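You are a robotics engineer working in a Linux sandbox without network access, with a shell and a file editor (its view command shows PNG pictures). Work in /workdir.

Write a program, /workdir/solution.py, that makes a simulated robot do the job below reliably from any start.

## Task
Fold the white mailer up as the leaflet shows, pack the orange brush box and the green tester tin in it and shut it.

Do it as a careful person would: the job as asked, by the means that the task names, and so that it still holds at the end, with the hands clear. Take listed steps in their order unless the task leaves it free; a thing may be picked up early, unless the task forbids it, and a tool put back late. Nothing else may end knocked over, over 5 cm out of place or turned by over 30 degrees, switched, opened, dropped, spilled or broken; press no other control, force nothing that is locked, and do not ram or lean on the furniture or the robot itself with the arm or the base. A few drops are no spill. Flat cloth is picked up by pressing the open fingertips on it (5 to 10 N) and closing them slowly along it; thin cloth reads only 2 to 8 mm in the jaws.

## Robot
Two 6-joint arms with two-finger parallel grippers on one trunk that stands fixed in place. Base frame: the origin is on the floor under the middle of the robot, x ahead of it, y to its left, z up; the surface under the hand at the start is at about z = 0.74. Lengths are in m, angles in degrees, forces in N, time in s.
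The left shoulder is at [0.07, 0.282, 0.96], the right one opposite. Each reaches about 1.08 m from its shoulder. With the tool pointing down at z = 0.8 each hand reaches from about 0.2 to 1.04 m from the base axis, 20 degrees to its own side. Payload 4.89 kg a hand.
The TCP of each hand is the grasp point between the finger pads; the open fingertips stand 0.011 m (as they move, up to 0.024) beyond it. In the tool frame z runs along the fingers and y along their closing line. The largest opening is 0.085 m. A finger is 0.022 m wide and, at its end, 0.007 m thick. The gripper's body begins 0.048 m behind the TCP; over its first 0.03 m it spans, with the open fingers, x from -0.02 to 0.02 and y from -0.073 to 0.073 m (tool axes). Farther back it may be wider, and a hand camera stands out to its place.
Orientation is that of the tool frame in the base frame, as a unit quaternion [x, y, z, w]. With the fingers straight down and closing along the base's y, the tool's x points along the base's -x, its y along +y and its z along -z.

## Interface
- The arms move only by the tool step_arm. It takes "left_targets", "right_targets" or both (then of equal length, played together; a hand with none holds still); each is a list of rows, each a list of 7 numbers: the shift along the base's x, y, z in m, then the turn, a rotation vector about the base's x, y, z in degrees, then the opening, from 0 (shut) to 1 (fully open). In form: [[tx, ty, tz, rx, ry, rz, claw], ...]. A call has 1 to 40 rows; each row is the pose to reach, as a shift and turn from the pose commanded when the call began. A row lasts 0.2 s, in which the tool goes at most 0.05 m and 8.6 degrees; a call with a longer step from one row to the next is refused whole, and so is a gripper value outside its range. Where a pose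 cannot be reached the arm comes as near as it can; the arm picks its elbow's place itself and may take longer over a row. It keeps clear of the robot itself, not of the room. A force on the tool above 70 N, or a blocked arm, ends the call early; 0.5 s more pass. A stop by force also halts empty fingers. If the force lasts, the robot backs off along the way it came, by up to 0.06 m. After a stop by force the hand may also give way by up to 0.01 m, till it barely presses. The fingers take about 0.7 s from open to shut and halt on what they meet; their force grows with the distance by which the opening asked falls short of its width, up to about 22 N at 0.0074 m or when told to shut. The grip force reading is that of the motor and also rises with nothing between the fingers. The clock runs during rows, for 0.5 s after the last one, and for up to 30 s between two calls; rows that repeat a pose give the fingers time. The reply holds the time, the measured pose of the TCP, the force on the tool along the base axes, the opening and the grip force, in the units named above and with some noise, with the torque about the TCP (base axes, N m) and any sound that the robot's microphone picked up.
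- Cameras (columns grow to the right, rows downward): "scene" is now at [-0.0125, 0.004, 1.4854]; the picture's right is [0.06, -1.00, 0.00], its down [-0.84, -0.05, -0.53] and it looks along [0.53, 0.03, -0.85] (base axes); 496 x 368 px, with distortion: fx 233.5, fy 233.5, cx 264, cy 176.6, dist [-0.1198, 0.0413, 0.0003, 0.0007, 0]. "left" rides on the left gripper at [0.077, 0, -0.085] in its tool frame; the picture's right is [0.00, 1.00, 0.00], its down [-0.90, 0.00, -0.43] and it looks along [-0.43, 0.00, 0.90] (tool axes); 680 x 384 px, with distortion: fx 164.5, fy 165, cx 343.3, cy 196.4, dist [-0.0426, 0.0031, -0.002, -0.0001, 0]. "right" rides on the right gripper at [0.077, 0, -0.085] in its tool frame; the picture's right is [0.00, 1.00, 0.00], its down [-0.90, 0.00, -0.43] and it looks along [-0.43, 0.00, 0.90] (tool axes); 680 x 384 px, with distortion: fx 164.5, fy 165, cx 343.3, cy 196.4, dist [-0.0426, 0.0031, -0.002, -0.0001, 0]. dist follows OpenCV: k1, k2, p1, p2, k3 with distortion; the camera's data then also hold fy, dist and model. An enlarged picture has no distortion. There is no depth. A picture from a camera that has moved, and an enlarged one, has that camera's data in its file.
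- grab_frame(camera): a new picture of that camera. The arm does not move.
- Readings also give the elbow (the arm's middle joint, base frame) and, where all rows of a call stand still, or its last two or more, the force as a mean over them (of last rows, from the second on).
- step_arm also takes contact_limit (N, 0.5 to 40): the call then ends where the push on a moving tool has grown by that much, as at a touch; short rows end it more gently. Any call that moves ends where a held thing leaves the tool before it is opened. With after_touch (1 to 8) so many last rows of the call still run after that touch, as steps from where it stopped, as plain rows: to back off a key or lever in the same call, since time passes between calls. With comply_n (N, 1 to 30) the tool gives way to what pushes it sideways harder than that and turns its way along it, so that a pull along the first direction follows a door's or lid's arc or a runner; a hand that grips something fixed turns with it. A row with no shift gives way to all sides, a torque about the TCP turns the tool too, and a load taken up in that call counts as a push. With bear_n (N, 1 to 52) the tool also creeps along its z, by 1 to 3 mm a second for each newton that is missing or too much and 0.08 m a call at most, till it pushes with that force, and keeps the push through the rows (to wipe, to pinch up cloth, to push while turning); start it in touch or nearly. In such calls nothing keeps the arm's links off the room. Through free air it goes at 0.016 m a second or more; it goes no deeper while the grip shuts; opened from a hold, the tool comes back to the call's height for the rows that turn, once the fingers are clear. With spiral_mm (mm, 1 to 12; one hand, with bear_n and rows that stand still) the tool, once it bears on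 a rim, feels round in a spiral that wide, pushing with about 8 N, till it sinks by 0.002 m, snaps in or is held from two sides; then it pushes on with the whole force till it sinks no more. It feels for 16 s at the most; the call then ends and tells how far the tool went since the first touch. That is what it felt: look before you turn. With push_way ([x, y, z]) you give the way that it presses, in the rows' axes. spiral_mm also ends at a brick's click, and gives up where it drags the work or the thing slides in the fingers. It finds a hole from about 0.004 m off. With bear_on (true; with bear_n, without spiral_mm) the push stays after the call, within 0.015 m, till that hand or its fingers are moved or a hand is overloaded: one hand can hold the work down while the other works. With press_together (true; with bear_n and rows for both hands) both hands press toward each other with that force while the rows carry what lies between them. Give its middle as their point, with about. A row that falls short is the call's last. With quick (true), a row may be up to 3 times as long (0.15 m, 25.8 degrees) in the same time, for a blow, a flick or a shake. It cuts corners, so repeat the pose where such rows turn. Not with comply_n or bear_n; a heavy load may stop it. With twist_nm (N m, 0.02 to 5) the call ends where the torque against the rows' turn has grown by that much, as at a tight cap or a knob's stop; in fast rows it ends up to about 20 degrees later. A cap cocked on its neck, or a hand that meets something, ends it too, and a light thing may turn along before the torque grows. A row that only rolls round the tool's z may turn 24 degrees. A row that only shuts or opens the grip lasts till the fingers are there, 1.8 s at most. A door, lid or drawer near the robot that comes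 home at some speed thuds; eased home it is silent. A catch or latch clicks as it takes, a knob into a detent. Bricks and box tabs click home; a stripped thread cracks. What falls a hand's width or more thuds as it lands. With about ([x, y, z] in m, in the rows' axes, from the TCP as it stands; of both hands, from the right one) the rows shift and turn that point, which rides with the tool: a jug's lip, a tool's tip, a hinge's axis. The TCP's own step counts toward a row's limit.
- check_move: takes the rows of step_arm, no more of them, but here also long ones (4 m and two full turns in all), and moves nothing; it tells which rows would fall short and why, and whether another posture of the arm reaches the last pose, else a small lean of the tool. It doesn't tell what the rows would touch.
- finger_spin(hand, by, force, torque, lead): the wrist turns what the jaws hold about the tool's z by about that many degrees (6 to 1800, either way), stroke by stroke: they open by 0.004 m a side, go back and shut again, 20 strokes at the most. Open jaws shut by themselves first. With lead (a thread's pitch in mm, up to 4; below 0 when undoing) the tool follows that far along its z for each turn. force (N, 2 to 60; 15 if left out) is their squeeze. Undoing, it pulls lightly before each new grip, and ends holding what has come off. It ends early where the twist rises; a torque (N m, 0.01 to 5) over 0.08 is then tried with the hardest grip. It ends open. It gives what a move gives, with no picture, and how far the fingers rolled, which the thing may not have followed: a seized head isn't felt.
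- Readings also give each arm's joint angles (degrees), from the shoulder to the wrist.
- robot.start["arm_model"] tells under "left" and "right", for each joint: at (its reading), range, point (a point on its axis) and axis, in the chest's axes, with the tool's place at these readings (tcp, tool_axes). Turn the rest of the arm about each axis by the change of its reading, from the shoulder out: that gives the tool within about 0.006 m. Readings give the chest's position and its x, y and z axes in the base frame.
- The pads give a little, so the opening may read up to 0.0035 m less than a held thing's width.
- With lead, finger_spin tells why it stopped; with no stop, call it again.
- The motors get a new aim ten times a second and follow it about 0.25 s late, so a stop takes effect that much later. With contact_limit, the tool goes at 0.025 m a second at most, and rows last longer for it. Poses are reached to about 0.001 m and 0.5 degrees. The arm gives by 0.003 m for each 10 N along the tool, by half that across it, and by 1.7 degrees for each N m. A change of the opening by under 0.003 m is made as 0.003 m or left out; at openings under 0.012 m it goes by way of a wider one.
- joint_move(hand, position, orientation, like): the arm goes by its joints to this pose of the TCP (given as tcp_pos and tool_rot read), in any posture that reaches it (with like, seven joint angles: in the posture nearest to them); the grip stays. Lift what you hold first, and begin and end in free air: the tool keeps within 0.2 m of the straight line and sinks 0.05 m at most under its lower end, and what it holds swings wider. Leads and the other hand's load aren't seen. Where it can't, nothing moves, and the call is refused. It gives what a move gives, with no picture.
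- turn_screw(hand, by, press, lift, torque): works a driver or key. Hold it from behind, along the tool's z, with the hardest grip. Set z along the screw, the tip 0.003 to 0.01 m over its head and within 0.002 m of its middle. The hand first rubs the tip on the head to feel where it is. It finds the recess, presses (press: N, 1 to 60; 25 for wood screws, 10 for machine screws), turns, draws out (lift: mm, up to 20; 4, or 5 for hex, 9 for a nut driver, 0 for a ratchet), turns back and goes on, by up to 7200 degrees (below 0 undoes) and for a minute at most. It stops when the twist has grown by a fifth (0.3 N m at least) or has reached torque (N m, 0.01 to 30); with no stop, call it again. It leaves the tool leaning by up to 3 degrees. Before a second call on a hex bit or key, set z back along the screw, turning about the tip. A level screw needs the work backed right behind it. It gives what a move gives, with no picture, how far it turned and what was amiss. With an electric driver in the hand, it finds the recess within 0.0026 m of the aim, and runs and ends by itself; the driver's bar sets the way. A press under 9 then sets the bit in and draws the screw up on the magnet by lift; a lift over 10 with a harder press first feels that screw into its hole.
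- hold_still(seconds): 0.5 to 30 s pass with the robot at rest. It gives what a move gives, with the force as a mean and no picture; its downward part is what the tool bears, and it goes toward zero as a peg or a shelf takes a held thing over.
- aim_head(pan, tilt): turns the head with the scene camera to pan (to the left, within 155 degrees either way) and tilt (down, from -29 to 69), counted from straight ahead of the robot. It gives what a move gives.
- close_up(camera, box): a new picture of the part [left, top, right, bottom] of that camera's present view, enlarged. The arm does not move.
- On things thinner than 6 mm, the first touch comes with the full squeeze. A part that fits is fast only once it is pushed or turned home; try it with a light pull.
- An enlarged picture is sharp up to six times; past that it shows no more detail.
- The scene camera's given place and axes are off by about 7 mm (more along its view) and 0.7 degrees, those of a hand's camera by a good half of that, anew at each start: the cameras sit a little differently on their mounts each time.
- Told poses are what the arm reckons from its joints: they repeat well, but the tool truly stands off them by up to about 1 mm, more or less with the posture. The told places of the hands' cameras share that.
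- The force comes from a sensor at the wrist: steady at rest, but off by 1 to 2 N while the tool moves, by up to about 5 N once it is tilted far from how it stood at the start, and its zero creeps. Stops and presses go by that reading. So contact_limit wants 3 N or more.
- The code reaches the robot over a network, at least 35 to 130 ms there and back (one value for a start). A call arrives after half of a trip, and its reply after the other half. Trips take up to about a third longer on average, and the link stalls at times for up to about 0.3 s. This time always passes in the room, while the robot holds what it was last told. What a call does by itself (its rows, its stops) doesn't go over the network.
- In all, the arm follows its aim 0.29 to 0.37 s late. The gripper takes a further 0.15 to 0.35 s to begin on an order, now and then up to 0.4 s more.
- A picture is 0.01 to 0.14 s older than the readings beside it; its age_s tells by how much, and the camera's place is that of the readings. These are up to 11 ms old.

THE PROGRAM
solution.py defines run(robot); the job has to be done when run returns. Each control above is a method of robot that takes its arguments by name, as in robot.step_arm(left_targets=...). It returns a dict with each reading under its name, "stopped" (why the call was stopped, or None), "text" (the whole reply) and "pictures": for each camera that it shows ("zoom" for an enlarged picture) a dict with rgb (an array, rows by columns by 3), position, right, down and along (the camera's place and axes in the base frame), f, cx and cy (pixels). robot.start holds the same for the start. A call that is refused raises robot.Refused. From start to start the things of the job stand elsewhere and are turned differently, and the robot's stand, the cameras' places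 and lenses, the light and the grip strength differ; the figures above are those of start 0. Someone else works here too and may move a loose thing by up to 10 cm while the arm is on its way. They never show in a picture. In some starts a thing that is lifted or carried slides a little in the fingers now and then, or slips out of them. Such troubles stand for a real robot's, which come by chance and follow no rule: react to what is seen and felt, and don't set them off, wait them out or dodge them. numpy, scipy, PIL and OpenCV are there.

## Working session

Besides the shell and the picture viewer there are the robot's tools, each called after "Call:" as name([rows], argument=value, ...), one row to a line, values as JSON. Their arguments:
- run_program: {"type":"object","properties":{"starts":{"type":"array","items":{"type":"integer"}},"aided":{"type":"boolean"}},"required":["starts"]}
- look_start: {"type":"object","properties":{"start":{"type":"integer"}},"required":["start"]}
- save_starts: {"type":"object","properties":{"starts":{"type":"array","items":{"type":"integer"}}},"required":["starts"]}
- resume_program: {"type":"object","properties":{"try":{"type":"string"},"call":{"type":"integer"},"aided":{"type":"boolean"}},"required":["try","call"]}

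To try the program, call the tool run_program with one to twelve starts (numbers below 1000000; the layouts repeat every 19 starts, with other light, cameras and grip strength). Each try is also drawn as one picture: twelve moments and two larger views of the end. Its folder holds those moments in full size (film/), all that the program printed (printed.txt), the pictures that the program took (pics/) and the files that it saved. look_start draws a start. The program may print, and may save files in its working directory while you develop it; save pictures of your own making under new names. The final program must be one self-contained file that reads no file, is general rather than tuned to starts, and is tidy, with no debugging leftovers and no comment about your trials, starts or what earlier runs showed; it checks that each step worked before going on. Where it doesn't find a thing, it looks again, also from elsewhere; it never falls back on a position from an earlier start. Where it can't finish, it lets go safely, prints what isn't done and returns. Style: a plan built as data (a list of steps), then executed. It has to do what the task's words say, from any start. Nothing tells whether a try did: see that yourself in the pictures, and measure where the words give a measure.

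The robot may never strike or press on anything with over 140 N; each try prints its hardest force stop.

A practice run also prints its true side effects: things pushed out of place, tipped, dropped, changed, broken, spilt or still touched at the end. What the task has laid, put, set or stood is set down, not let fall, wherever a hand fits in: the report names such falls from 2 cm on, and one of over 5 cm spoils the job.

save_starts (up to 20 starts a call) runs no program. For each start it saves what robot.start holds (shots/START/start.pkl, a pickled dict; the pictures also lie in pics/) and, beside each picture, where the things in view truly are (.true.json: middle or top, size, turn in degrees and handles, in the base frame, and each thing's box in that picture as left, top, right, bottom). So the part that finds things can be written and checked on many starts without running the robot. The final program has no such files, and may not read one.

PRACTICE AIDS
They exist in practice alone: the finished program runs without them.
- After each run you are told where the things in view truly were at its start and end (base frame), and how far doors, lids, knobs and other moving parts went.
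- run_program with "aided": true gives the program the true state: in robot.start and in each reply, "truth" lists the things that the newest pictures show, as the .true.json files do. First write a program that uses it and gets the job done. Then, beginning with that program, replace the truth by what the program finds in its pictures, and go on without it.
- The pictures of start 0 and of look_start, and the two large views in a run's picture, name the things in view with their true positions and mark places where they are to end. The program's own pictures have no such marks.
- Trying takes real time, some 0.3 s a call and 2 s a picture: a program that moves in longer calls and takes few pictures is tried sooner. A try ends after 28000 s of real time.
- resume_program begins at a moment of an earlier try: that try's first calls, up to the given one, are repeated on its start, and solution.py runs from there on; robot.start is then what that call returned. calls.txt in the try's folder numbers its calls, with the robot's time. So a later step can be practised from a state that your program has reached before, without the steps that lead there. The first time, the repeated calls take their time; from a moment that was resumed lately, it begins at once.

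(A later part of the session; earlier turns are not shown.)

```bash
cd /workdir/src; cat a_geo.py b_arms.py c_card.py g_poses.py
```

```text
"""Folds the white mailer, packs the brush box and the tester tin in it, and shuts it.

Lengths are in mm, angles in degrees, forces in N. Work on the mailer is written in its own
frame: the origin is on the table under the middle of its floor, u points to its right as seen
from its front, v toward its lid and z up.
"""
import math
from collections import namedtuple
from functools import partial

import cv2
import numpy as np
from scipy import ndimage
from scipy.spatial.transform import Rotation

HANDS = ("left", "right")
SIDE = {"left": -1, "right": 1}
OTHER = {"left": "right", "right": "left"}
U, V, Z = np.eye(3)


class Trouble(Exception):
    """Something kept a step from going as planned."""


# ---------------------------------------------------------------- geometry

def unit(vector):
    vector = np.asarray(vector, float)
    return vector / np.linalg.norm(vector, axis=-1, keepdims=True)


def cos(angle):
    return np.cos(np.radians(angle))


def sin(angle):
    return np.sin(np.radians(angle))


def wrap(angle, period=360):
    return (angle + period / 2) % period - period / 2


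def rot(axis, angle):
    x, y, z = unit(axis)
    cross = np.array([[0, -z, y], [z, 0, -x], [-y, x, 0]])
    return np.eye(3) + sin(angle) * cross + (1 - cos(angle)) * cross @ cross


def turn_between(start, end):
    return Rotation.from_matrix(end @ start.T).as_rotvec(degrees=True)


def tool(lean_u=0, lean_v=0, camera=-90):
    """Axes of a downward tool with its camera at that azimuth, leant toward +u, then toward +v."""
    side = np.array([cos(camera), sin(camera), 0])
    return rot(U, -lean_v) @ rot(V, lean_u) @ np.column_stack([side, np.cross(-Z, side), -Z])


def tip_reach(opening):
    """How far the fingertips stand beyond the TCP."""
    return math.sqrt(57.5 ** 2 - (opening / 2 - 5.7) ** 2) - 33


class Pose:
    """The point midway between the fingertips, the tool's axes and the opening."""

    def __init__(self, tip, axes, opening=0):
        self.tip, self.axes, self.opening = np.array(tip, float), axes, float(opening)

    def by(self, u=0, v=0, z=0):
        return Pose(self.tip + (u, v, z), self.axes, self.opening)

    def at_height(self, z):
        return self.by(z=z - self.tip[2])

    def opened(self, opening):
        return Pose(self.tip, self.axes, opening)

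    def back(self, distance):
        return self.by(*-distance * self.axes[:, 2])

    def turned(self, axis, angle, about):
        turn = rot(axis, angle)
        return Pose(about + turn @ (self.tip - about), turn @ self.axes, self.opening)

    def of(self, hand):
        """This pose of the right hand as it is, or mirrored for the left hand."""
        flip = np.array([SIDE[hand], 1, 1])
        return Pose(self.tip * flip, flip[:, None] * self.axes * (1, SIDE[hand], 1), self.opening)

    def toward(self, other, share):
        turn = Rotation.from_rotvec(share * turn_between(self.axes, other.axes), degrees=True)
        return Pose(self.tip + share * (other.tip - self.tip), turn.as_matrix() @ self.axes,
                    self.opening + share * (other.opening - self.opening))

    @property
    def tcp(self):
        return self.tip - tip_reach(self.opening) * self.axes[:, 2]


class Frame:
    """A level frame on the table; yaw is the heading of its u axis in the base frame."""

    def __init__(self, x, y, yaw, z):
        self.origin, self.yaw, self.axes = np.array([x, y, z], float), float(yaw), rot(Z, yaw)

    @property
    def place(self):
        return np.array([*self.origin[:2], self.yaw])

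    def to_base(self, points):
        return self.origin + np.asarray(points, float) @ self.axes.T

    def from_base(self, points):
        return (np.asarray(points, float) - self.origin) @ self.axes

    def pose_to_base(self, pose):
        return Pose(self.to_base(pose.tip), self.axes @ pose.axes, pose.opening)

    def pose_from_base(self, pose):
        return Pose(self.from_base(pose.tip), self.axes.T @ pose.axes, pose.opening)



def gap_between(first, second):
    """How far apart two frames are, a degree counting as 2.5 mm."""
    return np.linalg.norm((second.place - first.place) * (1, 1, 2.5))

# ---------------------------------------------------------------- the arms

FULL_OPENING = 85
TRAVEL_HEIGHT = 235


class Arms:
    """Moves the hands along poses that are given in self.frame."""

    def __init__(self, robot, table):
        self.robot, self.reading = robot, robot.start
        self.frame = Frame(0, 0, -90, table)
        self.aims = {hand: self.measured(hand) for hand in HANDS}
        self.loads, self.clicks = {}, 0

    def take(self, reply):
        self.reading = reply
        self.clicks += sum(line.count("click") for line in reply["text"].splitlines() if "heard" in line)
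        return reply

    def opening(self, hand):
        return min(FULL_OPENING, 1000 * self.reading[hand + "_opening"])

    def measured(self, hand):
        axes = Rotation.from_quat(self.reading[hand + "_tool_rot"]).as_matrix()
        tcp, opening = 1000 * np.array(self.reading[hand + "_tcp_pos"]), self.opening(hand)
        return Pose(tcp + tip_reach(opening) * axes[:, 2], axes, opening)

    def at(self, hand):
        """The pose that the hand was last sent to."""
        return self.frame.pose_from_base(self.aims[hand])

    def felt(self, hand):
        """The pose that the hand has."""
        return self.frame.pose_from_base(self.measured(hand))

    def adopt(self, hand):
        """Count further moves from where the hand is, keeping the opening asked."""
        real, asked = self.measured(hand), self.aims[hand].opening
        self.aims[hand] = Pose(real.tcp + tip_reach(asked) * real.axes[:, 2], real.axes, asked)

    def rows(self, hand, path, step, turn):
        rows, last = [], self.aims[hand]
        for pose in map(self.frame.pose_to_base, path):
            length = max(np.linalg.norm(pose.tip - last.tip), np.linalg.norm(pose.tcp - last.tcp))
            angle = np.linalg.norm(turn_between(last.axes, pose.axes))
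            count = math.ceil(max(length / step, angle / turn, 0.5) - 1e-6)
            rows += [last.toward(pose, (i + 1) / count) for i in range(count)]
            last = pose
        return rows

    def targets(self, hand, rows):
        start = self.aims[hand]
        return [[*map(float, (row.tcp - start.tcp) / 1000), *map(float, turn_between(start.axes, row.axes)),
                 float(np.clip(row.opening / FULL_OPENING, 0, 1))] for row in rows]

    def move(self, hand, *path, step=30, turn=8, **options):
        """Go along the path. Tells whether a touch that was asked for ended the move."""
        rows = self.rows(hand, path, step, turn)
        for _ in range(len(rows) // 20 + 5):
            targets = self.targets(hand, rows[:40])
            while max(np.linalg.norm(target[3:6]) for target in targets) > 150:
                targets.pop()
            sent = rows[:len(targets)]
            stopped = self.take(self.robot.step_arm(**{hand + "_targets": targets}, **options))["stopped"]
            done = int(np.argmin([np.linalg.norm(row.tcp - self.measured(hand).tcp) for row in sent])) if stopped else len(sent)
            self.aims[hand] = sent[min(done, len(sent) - 1)]
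            if stopped or "bear_n" in options:
                self.adopt(hand)
            self.check_loads()
            if stopped and "as much as was asked" in stopped:
                return True
            if stopped and "held thing" not in stopped:
                raise Trouble(f"the {hand} hand was stopped: {stopped}")
            rows = rows[done:]
            if not rows:
                return False
        raise Trouble(f"the {hand} hand was stopped again and again")

    def check_loads(self):
        for hand, least in list(self.loads.items()):
            if self.opening(hand) < least:
                del self.loads[hand]
                raise Trouble(f"the {hand} hand has lost what it held")

    def travel(self, hand, *path, **options):
        """Go through free air and make sure that the hand has arrived."""
        for _ in range(3):
            self.move(hand, *path, **options)
            self.adopt(hand)
            if np.linalg.norm(self.at(hand).tip - path[-1].tip) < 2.5:
                return
            path = path[-1:]
        raise Trouble(f"the {hand} hand does not reach its place")

    def grasp(self, hand, opening, least, most):
        """Shut the fingers toward that opening on what must keep them between least and most apart."""
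        self.move(hand, *[self.at(hand).opened(opening)] * 5)
        self.loads[hand] = least
        if not least < self.opening(hand) < most:
            raise Trouble(f"the {hand} hand does not hold what it should")

    def release(self, hand, opening):
        self.loads.pop(hand, None)
        self.move(hand, *[self.at(hand).opened(opening)] * 4)

    def bear(self, hand, force, way, *path, **options):
        """Push that hard along way, where the hand is or while it follows the path."""
        way = [float(part) for part in self.frame.axes @ way]
        self.move(hand, *(path or [self.at(hand)] * 8), bear_n=force, push_way=way, **options)

    def wait(self, seconds):
        self.take(self.robot.hold_still(seconds=seconds))

    def come(self, hand, *path, **options):
        """From the hand's resting place, come down from above to the first pose and go on."""
        self.travel(hand, path[0].at_height(max(TRAVEL_HEIGHT, path[0].tip[2])), *path, **options)

    def rest(self, hand):
        """Go up, and to the side where the hand hides nothing from the head."""
        aside = Pose([420, -420 * SIDE[hand], self.frame.origin[2] + TRAVEL_HEIGHT], tool(camera=180), FULL_OPENING)
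        here = self.at(hand)
        self.travel(hand, here.at_height(max(TRAVEL_HEIGHT, here.tip[2])), self.frame.pose_from_base(aside), step=45)


# ---------------------------------------------------------------- the mailer's shape

CARD = 1.6
Panel = namedtuple("Panel", "parent hinge outward outline")


def symmetric(half):
    return half + [(-u, v) for u, v in reversed(half)]


def cut_blank():
    """The panels of the flat blank, each after the one that it hangs on."""
    panels = {
        "floor": Panel(None, None, None, symmetric([(85.8, -53.5), (85.8, 53.5)])),
        "front": Panel("floor", (0, -53.5), (0, -1), symmetric(
            [(83.4, -53.5), (83.4, -106.7), (11, -106.7), (9, -100.4), (3.8, -96.4)])),
        "back": Panel("floor", (0, 53.5), (0, 1), symmetric([(83.4, 53.5), (83.4, 107.5)])),
        "lid": Panel("back", (0, 107.5), (0, 1), symmetric([(77.4, 107.5), (77.4, 212)])),
        "flap": Panel("lid", (0, 212), (0, 1), symmetric(
            [(72.8, 212), (72.8, 237.5), (71, 245), (67, 252), (60, 257), (51.5, 259)])),
    }
    ear = [(83.4, 55.3), (127.5, 55.3), (131.4, 59), (131.4, 89.2), (107.2, 103.4), (83.4, 105)]
    parts = (
        ("front ear", "front", 83.4, [(u, -v) for u, v in ear]),
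        ("back ear", "back", 83.4, ear),
        ("outer", "floor", 85.8, [(85.8, -54), (139.8, -54), (139.8, 54), (85.8, 54)]),
        ("top", "{} outer", 139.8, [(139.8, -51), (144.6, -51), (144.6, 51), (139.8, 51)]),
        ("inner", "{} top", 144.6, [(144.6, -51), (195.5, -48), (195.5, 48), (144.6, 51)]),
        ("wing", "lid", 77.4, [(77.4, 109.2), (84, 110.1), (92.2, 114), (99, 119.5), (106.7, 128),
                               (115.5, 140.8), (122.2, 152.6), (122.2, 190), (77.4, 206)]),
    )
    for hand, side in SIDE.items():
        for name, parent, hinge, outline in parts:
            panels[f"{hand} {name}"] = Panel(parent.format(hand), (side * hinge, 0), (side, 0),
                                             [(side * u, v) for u, v in outline])
    return panels


PANELS = cut_blank()
PANEL_MAP_CORNER = np.array([-210, -120])


def draw_panels():
    """The number of the panel at each point of the flat blank, at two cells a mm; -1 beside it."""
    cells = np.full((780, 840), -1, np.int32)
    for number, panel in enumerate(PANELS.values()):
        cv2.fillPoly(cells, [np.round(32 * (panel.outline - PANEL_MAP_CORNER)).astype(np.int32)], number, shift=4)
    return cells


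PANEL_MAP = draw_panels()


def panel_at(points):
    cells = np.round(2 * (points[..., :2] - PANEL_MAP_CORNER)).astype(int)
    return PANEL_MAP[np.clip(cells[..., 1], 0, 779), np.clip(cells[..., 0], 0, 839)]


def sample_outline(outline, spacing):
    """Points along a polygon, clear of its corners, and the outward direction at each."""
    corners = np.array(outline, float)
    sense = np.sign(cv2.contourArea(corners.astype(np.float32), oriented=True))
    points, outward = [], []
    for start, end in zip(corners, np.roll(corners, -1, 0)):
        count = round(np.linalg.norm(end - start) / spacing)
        along = unit(end - start)
        points += [[*(start + (end - start) * (i + 0.5) / count), 0] for i in range(count)]
        outward += [[sense * along[1], -sense * along[0], 0]] * count
    return np.array(points), np.array(outward)


def sample_rims():
    rims = [sample_outline(panel.outline, 6) for panel in PANELS.values()]
    points, outward = (np.vstack(part) for part in zip(*rims))
    owner = np.repeat(np.arange(len(rims)), [len(rim[0]) for rim in rims])
    return points, outward, owner, panel_at(points + outward) < 0


RIM_POINTS, RIM_OUTWARD, RIM_PANEL, RIM_CUT = sample_rims()


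def fold(angles):
    """The turn and the shift that take each panel's middle plane to its folded place."""
    placed = {"floor": (np.eye(3), CARD / 2 * Z)}
    for name, panel in list(PANELS.items())[1:]:
        turn, shift = placed[panel.parent]
        bend = rot([panel.outward[1], -panel.outward[0], 0], angles.get(name, 0))
        hinge = np.array([*panel.hinge, 0])
        placed[name] = (turn @ bend, turn @ (hinge - bend @ hinge) + shift)
    return tuple(np.array(part) for part in zip(*placed.values()))



# ---------------------------------------------------------------- poses at the mailer (of the right hand)

FRONT_CREASE, BACK_CREASE = np.array([0, -53.5, 0.8]), np.array([0, 53.5, 0.8])
LID_CREASE = np.array([0, 51.5, 54])
INNER_FINGER = 1


def touching(axes, opening, point, normal, finger=0):
    """The pose whose fingertip lies against the face through point; finger is its side along the tool's y."""
    profile = [(9, 0, 0), (9, 7, 0), (11, 0, 2), (11, 7, 2), (7.5, 12.5, 7)]
    corners = np.array([[face * x, side * (opening / 2 + y), -z] for x, y, z in profile for face in (-1, 1)
                        for side in ((finger,) if finger else (-1, 1))]) @ axes.T
    pad = axes[:, 1] * finger * opening / 2
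    return Pose(point - pad + normal * (CARD / 2 - ((corners - pad) @ normal).min()), axes, opening)


def on_card(u, v, axes, opening):
    """The pose whose fingertips rest on card that lies flat."""
    return Pose([u, v, CARD + 11 * abs(axes[2, 0]) + (opening / 2 + 7) * abs(axes[2, 1])], axes, opening)


FLOOR_HOLD = on_card(5, 28, rot(Z, 60) @ tool(35, 0, 0), 50)
MIDDLE_HOLD = on_card(0, -8, tool(0, -12), 70)
SIDE_HOLD = on_card(170, 0, tool(30, 0, 0), 60)
FRONT_EDGE = Pose([25, -120.7, 0], tool())
LID_WEDGE = Pose([45, 232, 12.5], rot(Z, 18) @ tool(61, 0, 180))
SIDE_WEDGE = Pose([176, -3, 8.5], tool(50))
WALL_SEAT = Pose([83, -5, 58.5], tool(0, -12))
BACKSTOP = touching(rot(Z, 16) @ tool(60), 0, np.array([10, 52, 32]), V)
LID_PRESS = Pose([0, -30, 54], tool(), 60)
BEHIND_BRUSH = Pose([0, 28, 9], tool(0, -20), 50)
LOOK_INSIDE = Pose([0, -30, 95], tool(0, 0, 0), 40)
LOOK_AT_LID = Pose([150, 45, 110], tool(35), FULL_OPENING)


def front_grip(angle, boxed=False):
    """Astride the front wall as it stands at that angle; boxed, between the side walls."""
    pose = Pose([25, -53.5, 25], tool(15, 0, 0), 24) if boxed else Pose([35, -53.5, 22], tool(25, 0, 0), 30)
    return pose.turned(U, 90 - angle, FRONT_CREASE)


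def front_way(grip):
    """From beside the mailer, where the hand hides little of it, to just above that grip."""
    return [grip.by(u=80, v=-25, z=110), grip.by(v=-8, z=70), grip.by(z=45)]


def lid_grip(angle, height=130):
    return Pose([55, 53.5, height], tool(45, 0, 0), 44).turned(U, angle - 90, BACK_CREASE)


def lid_push(angle):
    """Behind the lid's far end, with the back wall at that angle."""
    along, inward = rot(U, angle).T[1:]
    gap = 10 * abs(cos(angle)) + 7.5 * sin(angle) + 14 * max(0, cos(angle))
    behind = Pose(BACK_CREASE + 48 * U + 178 * along - gap * inward - Z, tool(55, 0, 180))
    return Pose(behind.tip, behind.toward(LID_WEDGE, np.interp(angle, [20, 75], [1, 0])).axes)


def ear_push(end, angle):
    """Outside the front ear (end -1) or the back ear (end 1), folded in by that angle."""
    along, outward = np.array([cos(angle), -end * sin(angle), 0]), np.array([sin(angle), end * cos(angle), 0])
    dodge = np.interp(angle, [60, 147], [0, 1]) * (end > 0)
    hinge = np.array([83.4, end * 54.3, 11 + 1.5 * dodge])
    return touching(tool(40, -20 * dodge), 0, hinge + np.interp(angle, [30, 80], [38, 34]) * along, outward)


def side_push(angle, opening=0):
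    """Under the side panels as they rise, still in one plane, to that angle."""
    along, inward = rot(V, -angle).T[::2]
    return touching(tool(50, -np.interp(angle, [30, 90], [0, 10])), opening,
                    np.array([85.8, -3, 0.8]) + 92 * along, -inward, INNER_FINGER)


def side_roll(angle):
    """One finger turns the inner wall over by that angle while the other backs the outer wall."""
    inward, along = rot(V, -angle).T[::2] * [[-1], [1]]
    point = (np.array([85.8, -3, 54.8]) + 4.8 * rot(V, -angle / 2)[:, 2]
             + np.interp(angle, [90, 150], [33, 44]) * along)
    lean = np.interp(angle, [30, 90, 125], [50, 30, 0])
    shut = touching(tool(lean, -10), 0, point, -inward, INNER_FINGER)
    opening = (87 - shut.tip[0]) / cos(lean) if angle >= 90 else 45
    return touching(shut.axes, opening, point, -inward, INNER_FINGER)


def wing_push(angle):
    """Outside the wing of the upright lid, folded in by that angle."""
    along, outward = np.array([cos(angle), -sin(angle), 0]), np.array([sin(angle), cos(angle), 0])
    axes = rot(Z, np.interp(angle, [0, 60, 150, 175], [12, 0, -35, -45])) @ tool(np.interp(angle, [120, 175], [50, 57]))
    return touching(axes, 0, np.array([77.5, 54, 90]) + 30 * along, outward)


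def flap_push(angle):
    """Behind the flap of the upright lid, folded in by that angle."""
    outward, along = rot(U, angle).T[1:]
    return touching(tool(40, np.interp(angle, [0, 60], [15, 0])), 0, np.array([25, 53.5, 158.5]) + 34 * along, outward)


def flap_tuck(lid, flap):
    """The near finger on the flap, with lid and flap at these angles; late in the way, the far one lies on the lid."""
    outward, along = rot(U, lid + flap).T[1:]
    point = LID_CREASE + 104.5 * rot(U, lid)[:, 2] + 33 * along
    return touching(tool(0, min(-12, 48 - lid), 0), 48, point, outward, 1)


def lid_lower(lid, lean, opening):
    """The far finger on the lid at that angle, the near one clear of the flap."""
    outward, along = rot(U, lid).T[1:]
    return touching(tool(0, lean, 0), opening, LID_CREASE + 55 * along, outward, -1)


def thing_grip(thing):
    """The hand on a thing, in the frame that it has in the mailer."""
    return Pose([0, 0, 6], tool(0, -15), 80) if thing is TIN else Pose([0, 0, 3.5], tool(0, 0, 0), 62)
```

```bash
cd /workdir/src; cat h_layout.py i_eyes.py k_run.py z_dev.py
```

```text
# ---------------------------------------------------------------- where to work

BODY_FRONT = 105


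def hand_balls(pose):
    """Middles and radii of balls that cover the hand and its wrist."""
    pad = pose.opening / 2
    balls = np.array([[0, side * y, -back, radius] for side in (-1, 1)
                      for y, back, radius in ((pad + 4, 10, 13), (pad + 12, 50, 22), (38, 95, 30))]
                     + [[80, 0, -128, 30], [-40, 0, -128, 25], [0, 0, -175, 42], [0, 0, -262, 65]])
    return pose.tip + balls[:, :3] @ pose.axes.T, balls[:, 3]


def lack(margins, wanted):
    """The cost of the least of these margins; it grows steeply as that falls below what is wanted."""
    return np.maximum(wanted - margins.min(-1), 0) ** 2


def between(start, end, share):
    return Frame(*(start.place + share * (end.place - start.place)), start.origin[2])


def rectangle(half_width, near, far):
    return np.array([[u, v, 0] for u in (-half_width, half_width) for v in (near, far)])


class Work:
    """The outermost poses of a step, for the hand that acts and for the one that helps, and the card that bears on the table."""

    def __init__(self, acting, helping, bearing=rectangle(75, -50, 55)):
        self.acting, self.helping, self.bearing = acting, helping, bearing

    def by(self, hand):
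        return ([(hand, pose.of(hand)) for pose in self.acting]
                + [(OTHER[hand], pose.of(OTHER[hand])) for pose in self.helping])


FRONT_HOLD, LID_HOLD = [front_grip(85), front_way(front_grip(85))[0]], [lid_grip(85).back(110)]
LIFT_WORK = Work([LID_WEDGE, LID_WEDGE.by(u=90, v=25), lid_push(100), lid_push(37).by(u=130)], [*FRONT_HOLD, MIDDLE_HOLD],
                 np.array([[-197, -20, 0], [-197, 48, 0], [-90, -50, 0], [70, -50, 0], [70, 100, 0]]))
BACK_WORK = Work([lid_push(38), lid_push(38).by(u=130), lid_push(150), lid_push(65).by(u=130)], [SIDE_HOLD],
                 np.array([[-180, -40, 0], [-180, 40, 0]]))
FLAP_WORK = Work([flap_push(-25).by(u=60), flap_push(30).by(u=130)], LID_HOLD)
TUCK_WORK = Work([flap_tuck(62, 108)], [BACKSTOP.by(u=120, v=35)])
SIDE_WORK = Work([SIDE_WEDGE, SIDE_WEDGE.by(u=34), SIDE_WEDGE.by(u=49, z=32), side_push(60), side_roll(150), ear_push(-1, -25).by(u=35), ear_push(1, 150),
                  wing_push(-25).by(u=70), wing_push(172)], FRONT_HOLD + LID_HOLD)
FRONT_WORK = Work([FRONT_EDGE], [FLOOR_HOLD], np.array([FRONT_EDGE.tip]))


class Layout:
    """Chooses where the mailer is to be while its lid lies flat and once that is up, and where things can wait."""

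    def __init__(self, table, blank, start):
        self.table, self.blank = table, blank
        self.shoulders = {hand: 1000 * np.add(start["chest position"], start["arm_model"][hand]["point"][0]) for hand in HANDS}
        points = table.top.points[::2, ::2].reshape(-1, 1, 3)
        self.origins = points[(table.support(points) > 20) & (table.clearance(points) > 20)][:, None]
        self.spots, self.least = {}, {}
        for stage in ("box", "flat"):
            self.least[stage], self.spots[stage] = self.cheapest(partial(self.spot_cost, stage), range(-115, -49, 5))

    def cheapest(self, cost, yaws):
        """The least cost and its frame; cost is given frames that hold all origins at once."""
        best = []
        for yaw in yaws:
            many = Frame(0, 0, yaw, 0)
            many.origin = self.origins
            costs = cost(many)
            best.append((costs.min(), *self.origins[costs.argmin(), 0, :2], yaw))
        return min(best)[0], Frame(*min(best)[1:], self.blank.origin[2])

    def wrist_joints(self, frame, hand, pose):
        """The forearm's end and the wrist's middle joint, and how far that end is out from and above the shoulder."""
        fingers = frame.axes @ pose.axes[:, 2]
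        wrist = frame.to_base([pose.tcp]) - 242 * fingers
        x, y, _ = np.moveaxis(wrist - self.shoulders[hand], -1, 0)
        pan = np.arctan2(y, x) - SIDE[hand] * np.arcsin(127 / np.maximum(np.hypot(x, y), 127))
        outward = np.stack([np.cos(pan), np.sin(pan), 0 * pan], -1)
        across = np.cross(Z, outward)
        middle = wrist - 100 * unit(np.cross(fingers, across))
        end = middle - SIDE[hand] * 127 * across
        reach = end - self.shoulders[hand]
        return end, middle, (reach * outward).sum(-1), reach[..., 2]

    def pose_cost(self, frame, poses):
        """Grows as these poses come near things, the wall, the robot's body and the ends of its reach."""
        room, reach = [], []
        for hand, pose in poses:
            middles, radii = hand_balls(pose)
            end, middle, out, up = self.wrist_joints(frame, hand, pose)
            middles, radii = np.concatenate([frame.to_base(middles), end, middle], -2), np.append(radii, [65, 60])
            room.append(self.table.clearance(middles) - radii)
            reach += [out - 150, 810 - np.hypot(out, up), middles[..., 0] - radii - BODY_FRONT]
        return lack(np.concatenate(room, -1), 20) + lack(np.concatenate(reach, -1), 25)

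    @staticmethod
    def distance(frame, other):
        return np.linalg.norm(frame.to_base([0 * Z])[..., 0, :] - other.origin, axis=-1)

    def work_cost(self, frame, work, hand):
        bearing = frame.to_base(work.bearing * (SIDE[hand], 1, 1))
        return self.pose_cost(frame, work.by(hand)) + lack(self.table.support(bearing), 15)

    def hand_for(self, frame, work):
        return min(HANDS, key=lambda hand: self.work_cost(frame, work, hand))

    def spot_cost(self, stage, frame):
        if stage == "flat":
            either_hand, outline = [LIFT_WORK], FLAT_RIM
            cost = 0.1 * self.distance(frame, self.spots["box"]) + 0.02 * (frame.yaw + 90) ** 2
        else:
            either_hand, outline = [BACK_WORK, FLAP_WORK, TUCK_WORK], rectangle(200, -55, 55)
            bearing = [[-90, -60, 0], [-90, 60, 0], [197, -48, 0], [197, 48, 0]]
            cost = (0.4 * self.distance(frame, Frame(480, 0, -90, self.blank.origin[2])) + 0.2 * (frame.yaw + 90) ** 2
                    + self.pose_cost(frame, SIDE_WORK.by("left") + SIDE_WORK.by("right"))
                    + lack(self.table.support(frame.to_base(bearing)), 15))
        return (cost + sum(np.minimum(*(self.work_cost(frame, work, hand) for hand in HANDS)) for work in either_hand)
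                + lack(self.table.clearance(frame.to_base(outline)), 15))

    def accepts(self, stage, frame):
        """Whether the mailer can stay where it is for this stage; if so, that becomes its spot."""
        if self.spot_cost(stage, frame) > self.least[stage] + 15 and gap_between(frame, self.spots[stage]) > 8:
            return False
        self.spots[stage] = frame
        return True

    def carry_path(self, start, stage):
        """Frames along which the mailer comes to its spot without brushing anything."""
        end, outline = self.spots[stage], FLAT_RIM if stage == "flat" else rectangle(200, -55, 55)
        count = math.ceil(max(abs(end.yaw - start.yaw) / 12, np.linalg.norm(end.origin - start.origin) / 50))
        path = []
        for straight in (between(start, end, i / count) for i in range(1, count)):
            path.append(self.cheapest(lambda frame: (
                lack(self.table.clearance(frame.to_base(outline)), 10) + self.distance(frame, straight)
                + lack(self.table.support(frame.to_base(rectangle(45, -25, 60))), 15)), [straight.yaw])[1])
        return path + [end]

    @staticmethod
    def low_parts(frame, work, hand):
        """Points around those parts of the hands that come near the table in this work."""
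        middles, radii = (np.concatenate(part) for part in zip(*(hand_balls(pose.of(hand)) for pose in work.acting)))
        low = middles[:, 2] - radii < 24
        return frame.to_base(middles[low, None] + radii[low, None, None] * rectangle(1, -1, 1)).reshape(-1, 3)

    def swept(self, mailer, stage):
        """Convex shapes that cover all that the mailer and the hands will yet pass over."""
        flat, box = self.spots["flat"] if stage == "flat" else mailer, self.spots["box"]
        shapes = [box.to_base(rectangle(150, -85, 200)), *(self.low_parts(box, SIDE_WORK, hand) for hand in HANDS)]
        shapes += [frame.to_base(rectangle(205, -65, 65)) for frame in (flat, *self.carry_path(flat, "box"))]
        if stage == "flat":
            shapes += [frame.to_base(FLAT_RIM) for frame in (mailer, *self.carry_path(mailer, "flat"))]
            shapes += [self.low_parts(flat, LIFT_WORK, self.hand_for(flat, LIFT_WORK)), mailer.to_base(rectangle(50, -140, 0))]
        return shapes

    @staticmethod
    def camera_turn(frame, hand, grip):
        """How far the hand's camera is turned from the way that suits the wrist best."""
        camera = frame.axes @ grip.axes[:, 0]
        return abs(wrap(math.degrees(math.atan2(camera[1], camera[0])) - 180 - 25 * SIDE[hand]))

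    def grip_cost(self, frame, hand, grip):
        crossing = SIDE[hand] * frame.to_base([grip.tip])[..., 1]
        return (self.pose_cost(frame, [(hand, grip)]) + (self.camera_turn(frame, hand, grip) / 30) ** 4
                + lack(200 - crossing, 25) + 0.05 * crossing[..., 0])

    def best_grip(self, thing, frame, hand, in_the_way):
        """The cost and the pose, in the thing's frame, of this hand's easiest way to take it."""
        choices = []
        for turn in range(0, 360, 30 if thing is TIN else 180):
            grip = thing_grip(thing).of(hand).turned(Z, turn, 0 * Z)
            middles, radii = hand_balls(grip)
            gaps = np.linalg.norm(frame.to_base(middles)[:, None] - in_the_way, axis=-1).min(1) - radii
            choices.append((self.grip_cost(frame, hand, grip) + lack(gaps, 15), turn, grip))
        return min(choices)[::2]

    def parking(self, thing, frame, hand, grip, room):
        """The cost of the nearest frame out of the way to which that grip can take the thing, and that frame."""
        def cost(spot):
            outline = spot.to_base(thing.outline)
            return (self.grip_cost(spot, hand, grip) + self.distance(spot, frame)
                    + 4 * (lack(self.table.top.read(room, outline), 22) + lack(self.table.support(outline), 18)
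                           + lack(self.table.clearance(outline), 20)))

        return self.cheapest(cost, frame.yaw + np.array([0] if thing is TIN else range(-90, 91, 15)))


# ---------------------------------------------------------------- looking

TABLE_HEIGHT = 740


class Eyes:
    """Takes pictures, corrected for how each camera sits on its mount."""

    def __init__(self, robot):
        self.robot, self.scene = robot, None
        self.fixes = {camera: np.zeros(6) for camera in ("scene", *HANDS)}

    def view(self, camera):
        view = View(self.robot.grab_frame(camera=camera)["pictures"][camera], self.fixes[camera])
        if camera == "scene":
            self.scene = view
        return view

    def aim(self, pan, tilt):
        self.robot.aim_head(pan=pan, tilt=tilt)
        return self.view("scene")

    def zoom(self, points, margin):
        """The part of the head's view that shows these points, with that margin around them."""
        size = np.array(self.scene.rgb.shape[1::-1])
        pixels = np.clip(self.scene.project(points), 0, size)
        half = np.ptp(pixels, axis=0) / 2 + margin * self.scene.scale(points.mean(0))
        half = size * min(0.5, (half / size).max())
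        middle = np.clip((pixels.min(0) + pixels.max(0)) / 2, half, size - half)
        box = [int(round(edge)) for edge in (*(middle - half), *(middle + half))]
        return View(self.robot.close_up(camera="scene", box=box)["pictures"]["zoom"], self.fixes["scene"])


# ---------------------------------------------------------------- the plan

Step = namedtuple("Step", "name stage act done")
ATTEMPTS = 4


def make_plan(job):
    """The steps in the leaflet's order. Stage tells at which spot the mailer has to be, if any."""
    def folded(wanted):
        return partial(job.is_folded, wanted)

    return [
        Step("find the mailer and the things", None, job.survey, lambda: job.layout is not None),
        Step("raise the front wall", "flat", job.raise_front, folded({"front": 72})),
        Step("lift the lid", "flat", job.lift_lid, folded({"back": 35})),
        Step("stand the back wall up", "box", job.stand_back, folded({"back": 74})),
        *(Step(f"fold in the {hand} ears", "box", partial(job.fold_ears, hand),
               folded({f"{hand} front ear": 72, f"{hand} back ear": 72})) for hand in HANDS),
        *(Step(f"fold the {hand} side wall over the ears", "box", partial(job.fold_side, hand),
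               partial(job.is_locked, hand)) for hand in HANDS),
        Step("pack the brush box", None, job.pack_brush, partial(job.is_packed, BRUSH)),
        Step("pack the tester tin", None, job.pack_tin, partial(job.is_packed, TIN)),
        Step("fold the flap", "box", job.fold_flap, folded({"flap": 45})),
        *(Step(f"fold in the {hand} wing", "box", partial(job.fold_wing, hand), folded({f"{hand} wing": 87}))
          for hand in HANDS),
        Step("tuck the lid in", "box", job.tuck_lid, partial(job.is_shut, 78)),
        Step("press the lid shut", None, job.press_lid, partial(job.is_shut, 86)),
    ]


def attempt(job, name, action):
    """Gives what the action gives; where it runs into trouble, the hands are freed."""
    try:
        return action()
    except (Trouble, job.robot.Refused) as trouble:
        print(f"{name}: {trouble}")
    for _ in range(3):
        try:
            return job.let_go()
        except (Trouble, job.robot.Refused) as trouble:
            print(f"letting go: {trouble}")


def carry_out(job, step):
    def act():
        if job.layout:
            job.prepare(step.stage)
        step.act()

    for _ in range(ATTEMPTS):
        attempt(job, step.name, act)
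        if attempt(job, step.name, step.done):
            return True
    return False


def run(robot):
    job = Job(robot)
    plan = make_plan(job)
    for number, step in enumerate(plan):
        if not carry_out(job, step):
            print("Not done:", "; ".join(step.name for step in plan[number:]))
            return
    print("The mailer is folded, packed and shut.")


# ======== development wrapper
import pickle, sys, time, traceback
np.set_printoptions(precision=1, suppress=True, linewidth=200)
LOG = []; _print = print; OUT = open('log.txt', 'w')
def print(*a, **k): _print(*a, file=OUT, flush=True)
NAMES = {'front wall': 'front', 'back wall': 'back', 'lid': 'lid', 'tuck flap': 'flap'}
for _h in HANDS:
    NAMES.update({f'{_h} outer wall': f'{_h} outer', f'{_h} wall top': f'{_h} top', f'{_h} inner wall': f'{_h} inner', f'{_h} lid wing': f'{_h} wing',
                  f'{_h} front ear': f'{_h} front ear', f'{_h} back ear': f'{_h} back ear'})
def short(n): return n.replace('left ', 'L').replace('right ', 'R').replace('front ear', 'fe').replace('back ear', 'be')
def true_angles(truth): return {NAMES[t['name'][13:]]: t['now'] for t in truth or [] if t['name'][13:] in NAMES and 'now' in t}
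def true_frame(truth):
    T = {t['name']: t for t in truth or []}
    if 'white mailer' not in T: return None
    m = T['white mailer']; A = []; Bp = []; an = true_angles(truth); turns, shifts = fold(an); names = list(PANELS)
    for tn, n in NAMES.items():
        t = T.get('white mailer ' + tn); par = PANELS[n].parent; chain = []; p = par
        while p != 'floor': chain.append(p); p = PANELS[p].parent
        if not t or any(c not in an for c in chain) or 'wing' in n: continue
        h = np.array([*PANELS[n].hinge, 0.])
        if 'ear' in n: h[1] = 81 * (1 if 'back' in n else -1)
        i = names.index(par); A.append((turns[i] @ h + shifts[i])[:2]); Bp.append(t['pivot'][:2])
    if len(A) < 3: return Frame(m['centre'][0] * 1000, m['centre'][1] * 1000, m['yaw'], 740)
    A = np.array(A + [[0, 0]]); Bp = np.array(Bp + [m['centre'][:2]]) * 1000; a = A - A.mean(0); b = Bp - Bp.mean(0)
    yaw = math.degrees(math.atan2((a[:, 0] * b[:, 1] - a[:, 1] * b[:, 0]).sum(), (a * b).sum()))
    return Frame(*(Bp.mean(0) - rot(Z, yaw)[:2, :2] @ A.mean(0)), yaw, 740)
class Spy:
    def __init__(s, r): s.r = r; s.start = r.start; s.Refused = r.Refused; s.truth = None; s.job = None; s.tag = ''; s.n = 0; s.t = 0; s.known = {}; s.number = -1; s.peak = (0, 0)
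    def __getattr__(s, name):
        def call(**kw):
            r = getattr(s.r, name)(**kw); s.n += 1; s.t = r.get('time', s.t)
            for l in r.get('text', '').split('\n'):
                if any(w in l for w in ('heard', 'leant', 'out of reach')): print('  !%d' % s.n, l[:90])
            if r.get('stopped') and 'as much as' not in r['stopped']: print('  !%d STOP' % s.n, r['stopped'][:70], [f.name for f in traceback.extract_stack()[-5:-1]])
            if name == 'step_arm' and s.job:
                for h in HANDS: s.peak = max(s.peak, (round(float(np.linalg.norm(r[h + '_force']))), s.n)) if 'bear_n' not in kw and h + '_targets' in kw else s.peak
            if name in ('grab_frame', 'close_up'):
                s.truth = r.get('truth'); j = s.job; s.known.update(true_angles(s.truth))
                pic = dict(next(iter(r['pictures'].values()))); pic['rgb'] = cv2.imencode('.png', pic['rgb'])[1]
                f = sys._getframe(1); who = []
                while f and len(who) < 4: who.append(f.f_code.co_name); f = f.f_back
                LOG.append(dict(n=s.n, tag=s.tag, who=who, camera=kw['camera'], pic=pic, truth=s.truth, known=dict(s.known), fix=j.eyes.fixes[kw['camera']], angles=dict(j.angles),
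                                mailer=j.mailer and (*j.mailer.place, j.mailer.origin[2]), hands={h: vars(j.arms.measured(h)) for h in HANDS}))
            return r
        return call
_look = Job.look
def spy_look(self, *a, **k):
    moved = _look(self, *a, **k); spy = self.robot; F = true_frame(spy.truth)
    if F:
        e = self.mailer.place - F.place; an = true_angles(spy.truth)
        bad = ' '.join('%s %.0f/%.0f' % (short(n), self.angles.get(n, 0), x) for n, x in an.items() if abs(x - self.angles.get(n, 0)) > 7)
        if np.abs(e * (1, 1, 2)).max() > 1.8 or bad or a or moved > 5: print('  look%d' % spy.n, e, 'moved %.0f' % moved, bad, '|', ' '.join('%s %.0f/%s' % (short(n), self.angles[n], an.get(n)) for n in a))
        if CHEAT:
            before = Frame(*LOG[-1]['mailer']); self.mailer = self.arms.frame = Frame(*F.place, self.mailer.origin[2])
            self.angles = {n: an.get(n, LOG[-1]['angles'][n]) for n in LOG[-1]['angles']}; moved = gap_between(before, self.mailer)
    return moved
Job.look = spy_look
_follow = Job.follow
def spy_follow(self, hand, *a, **k):
    r = _follow(self, hand, *a, **k)
    if self.robot.number in SNAP: self.eyes.zoom(self.mailer.to_base([[0, 50, 50]]), 190)
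    return r
Job.follow = spy_follow
_find = find_thing
def find_thing(view, thing, around, reach):
    f = _find(view, thing, around, reach); t = [t for t in SPY[0].truth or [] if t['name'] == thing.name]
    e = f and t and np.array([*(f.origin - np.array(t[0]['centre']) * 1000 + [0, 0, thing.height / 2]), 0 if thing is TIN else wrap(f.yaw - t[0]['yaw'], 180)])
    if not f or (t and np.abs(e).max() > 3.5): print('  find%d' % SPY[0].n, thing.name[:5], sys._getframe(1).f_code.co_name, e if f else ('NONE', t and t[0]['centre']))
    return f
_shut = Job.is_shut
def spy_shut(self, least):
    r = _shut(self, least); print('  shut', self.angles['lid'], self.angles['flap'], '/', self.robot.known.get('lid'), self.robot.known.get('flap')); return r
Job.is_shut = spy_shut
_packed = Job.is_packed
def spy_packed(self, thing):
    r = _packed(self, thing); print('  packed', r, self.mailer.from_base(self.things[thing].origin), 'yaw %.0f' % wrap(self.things[thing].yaw - self.mailer.yaw, 180)); return r
Job.is_packed = spy_packed
_release = Arms.release
def spy_release(self, hand, opening):
    if self.opening(hand) > 15: print('  set down', self.felt(hand).tip, np.array(self.reading[hand + '_force']))
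    _release(self, hand, opening)
Arms.release = spy_release
SPY = []
def state(job): return dict(mailer=(*job.mailer.place, job.mailer.origin[2]), angles=job.angles, things={t.name: (*f.place, f.origin[2]) for t, f in job.things.items()},
                            packed=[t.name for t in job.packed], fixes={c: f.tolist() for c, f in job.eyes.fixes.items()},
                            spots=[(*f.place, f.origin[2]) for f in job.layout.spots.values()], least=job.layout.least)
def setup(robot):
    spy = Spy(robot); SPY.append(spy); job = spy.job = Job(spy); first = 0
    if RESUME:
        first, S, blob = RESUME; by = {t.name: t for t in (TIN, BRUSH)}
        job.mailer = job.arms.frame = Frame(*S['mailer']); job.angles = S['angles']; job.things = {by[n]: Frame(*f) for n, f in S['things'].items()}
        job.packed = {by[n] for n in S['packed']}; job.eyes.fixes = {c: np.array(f) for c, f in S['fixes'].items()}
        import zlib, base64
        T = Table.__new__(Table); T.top = TopView(np.array([520, -40, S['mailer'][3]]), 560, 4)
        T.to_things, T.to_edge = (signed_distance(m, 4) * k for m, k in zip(np.frombuffer(zlib.decompress(base64.b64decode(blob[0])), bool).reshape(2, 281, 281), (1, -1)))
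        L = job.layout = Layout.__new__(Layout); L.table = T; L.blank = job.mailer; L.shoulders = {h: np.array(p) for h, p in blob[1].items()}
        pts = T.top.points[::2, ::2].reshape(-1, 1, 3); L.origins = pts[(T.support(pts) > 20) & (T.clearance(pts) > 20)][:, None]
        L.spots = dict(zip(('box', 'flat'), (Frame(*f) for f in S['spots']))); L.least = S['least']; job.eyes.view('scene')
    return spy, job, first
def run(robot):
    spy, job, first = setup(robot); plan = make_plan(job); states = {}; t0 = time.time()
    try:
        for number, step in list(enumerate(plan))[first:LAST]:
            spy.tag = step.name; spy.number = number; spy.peak = (0, 0); was = dict(spy.known); done = carry_out(job, step)
            if job.layout: states[number + 1] = (spy.n, state(job))
            if number == 0 and done: print('  blank', job.mailer.place, 'z %.1f' % job.mailer.origin[2], 'A', job.layout.spots['flat'].place, 'C', job.layout.spots['box'].place)
            print(number, '#%d' % spy.n, '%.0fs' % spy.t, step.name[:24], 'ok' if done else 'FAILED', 'F%d@%d' % spy.peak, ' '.join('%s %.0f' % (short(n), x) for n, x in spy.known.items() if abs(x - was.get(n, 0)) > 2.5))
            if not done: break
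        if job.layout: job.eyes.view('scene'); print('END', ' '.join('%s %.0f' % (short(n), x) for n, x in spy.known.items()), 'real %.0f' % (time.time() - t0))
        _print('last step', number, done)
    except Exception: traceback.print_exc(file=OUT); _print('EXCEPTION')
    finally:
        import zlib, base64
        blob = job.layout and (base64.b64encode(zlib.compress(np.array([job.layout.table.to_things < 0, job.layout.table.to_edge > 0]).tobytes())).decode(), {h: p.tolist() for h, p in job.layout.shoulders.items()})
        pickle.dump(dict(log=LOG, states=states, blob=blob), open('data.pkl', 'wb'))
```

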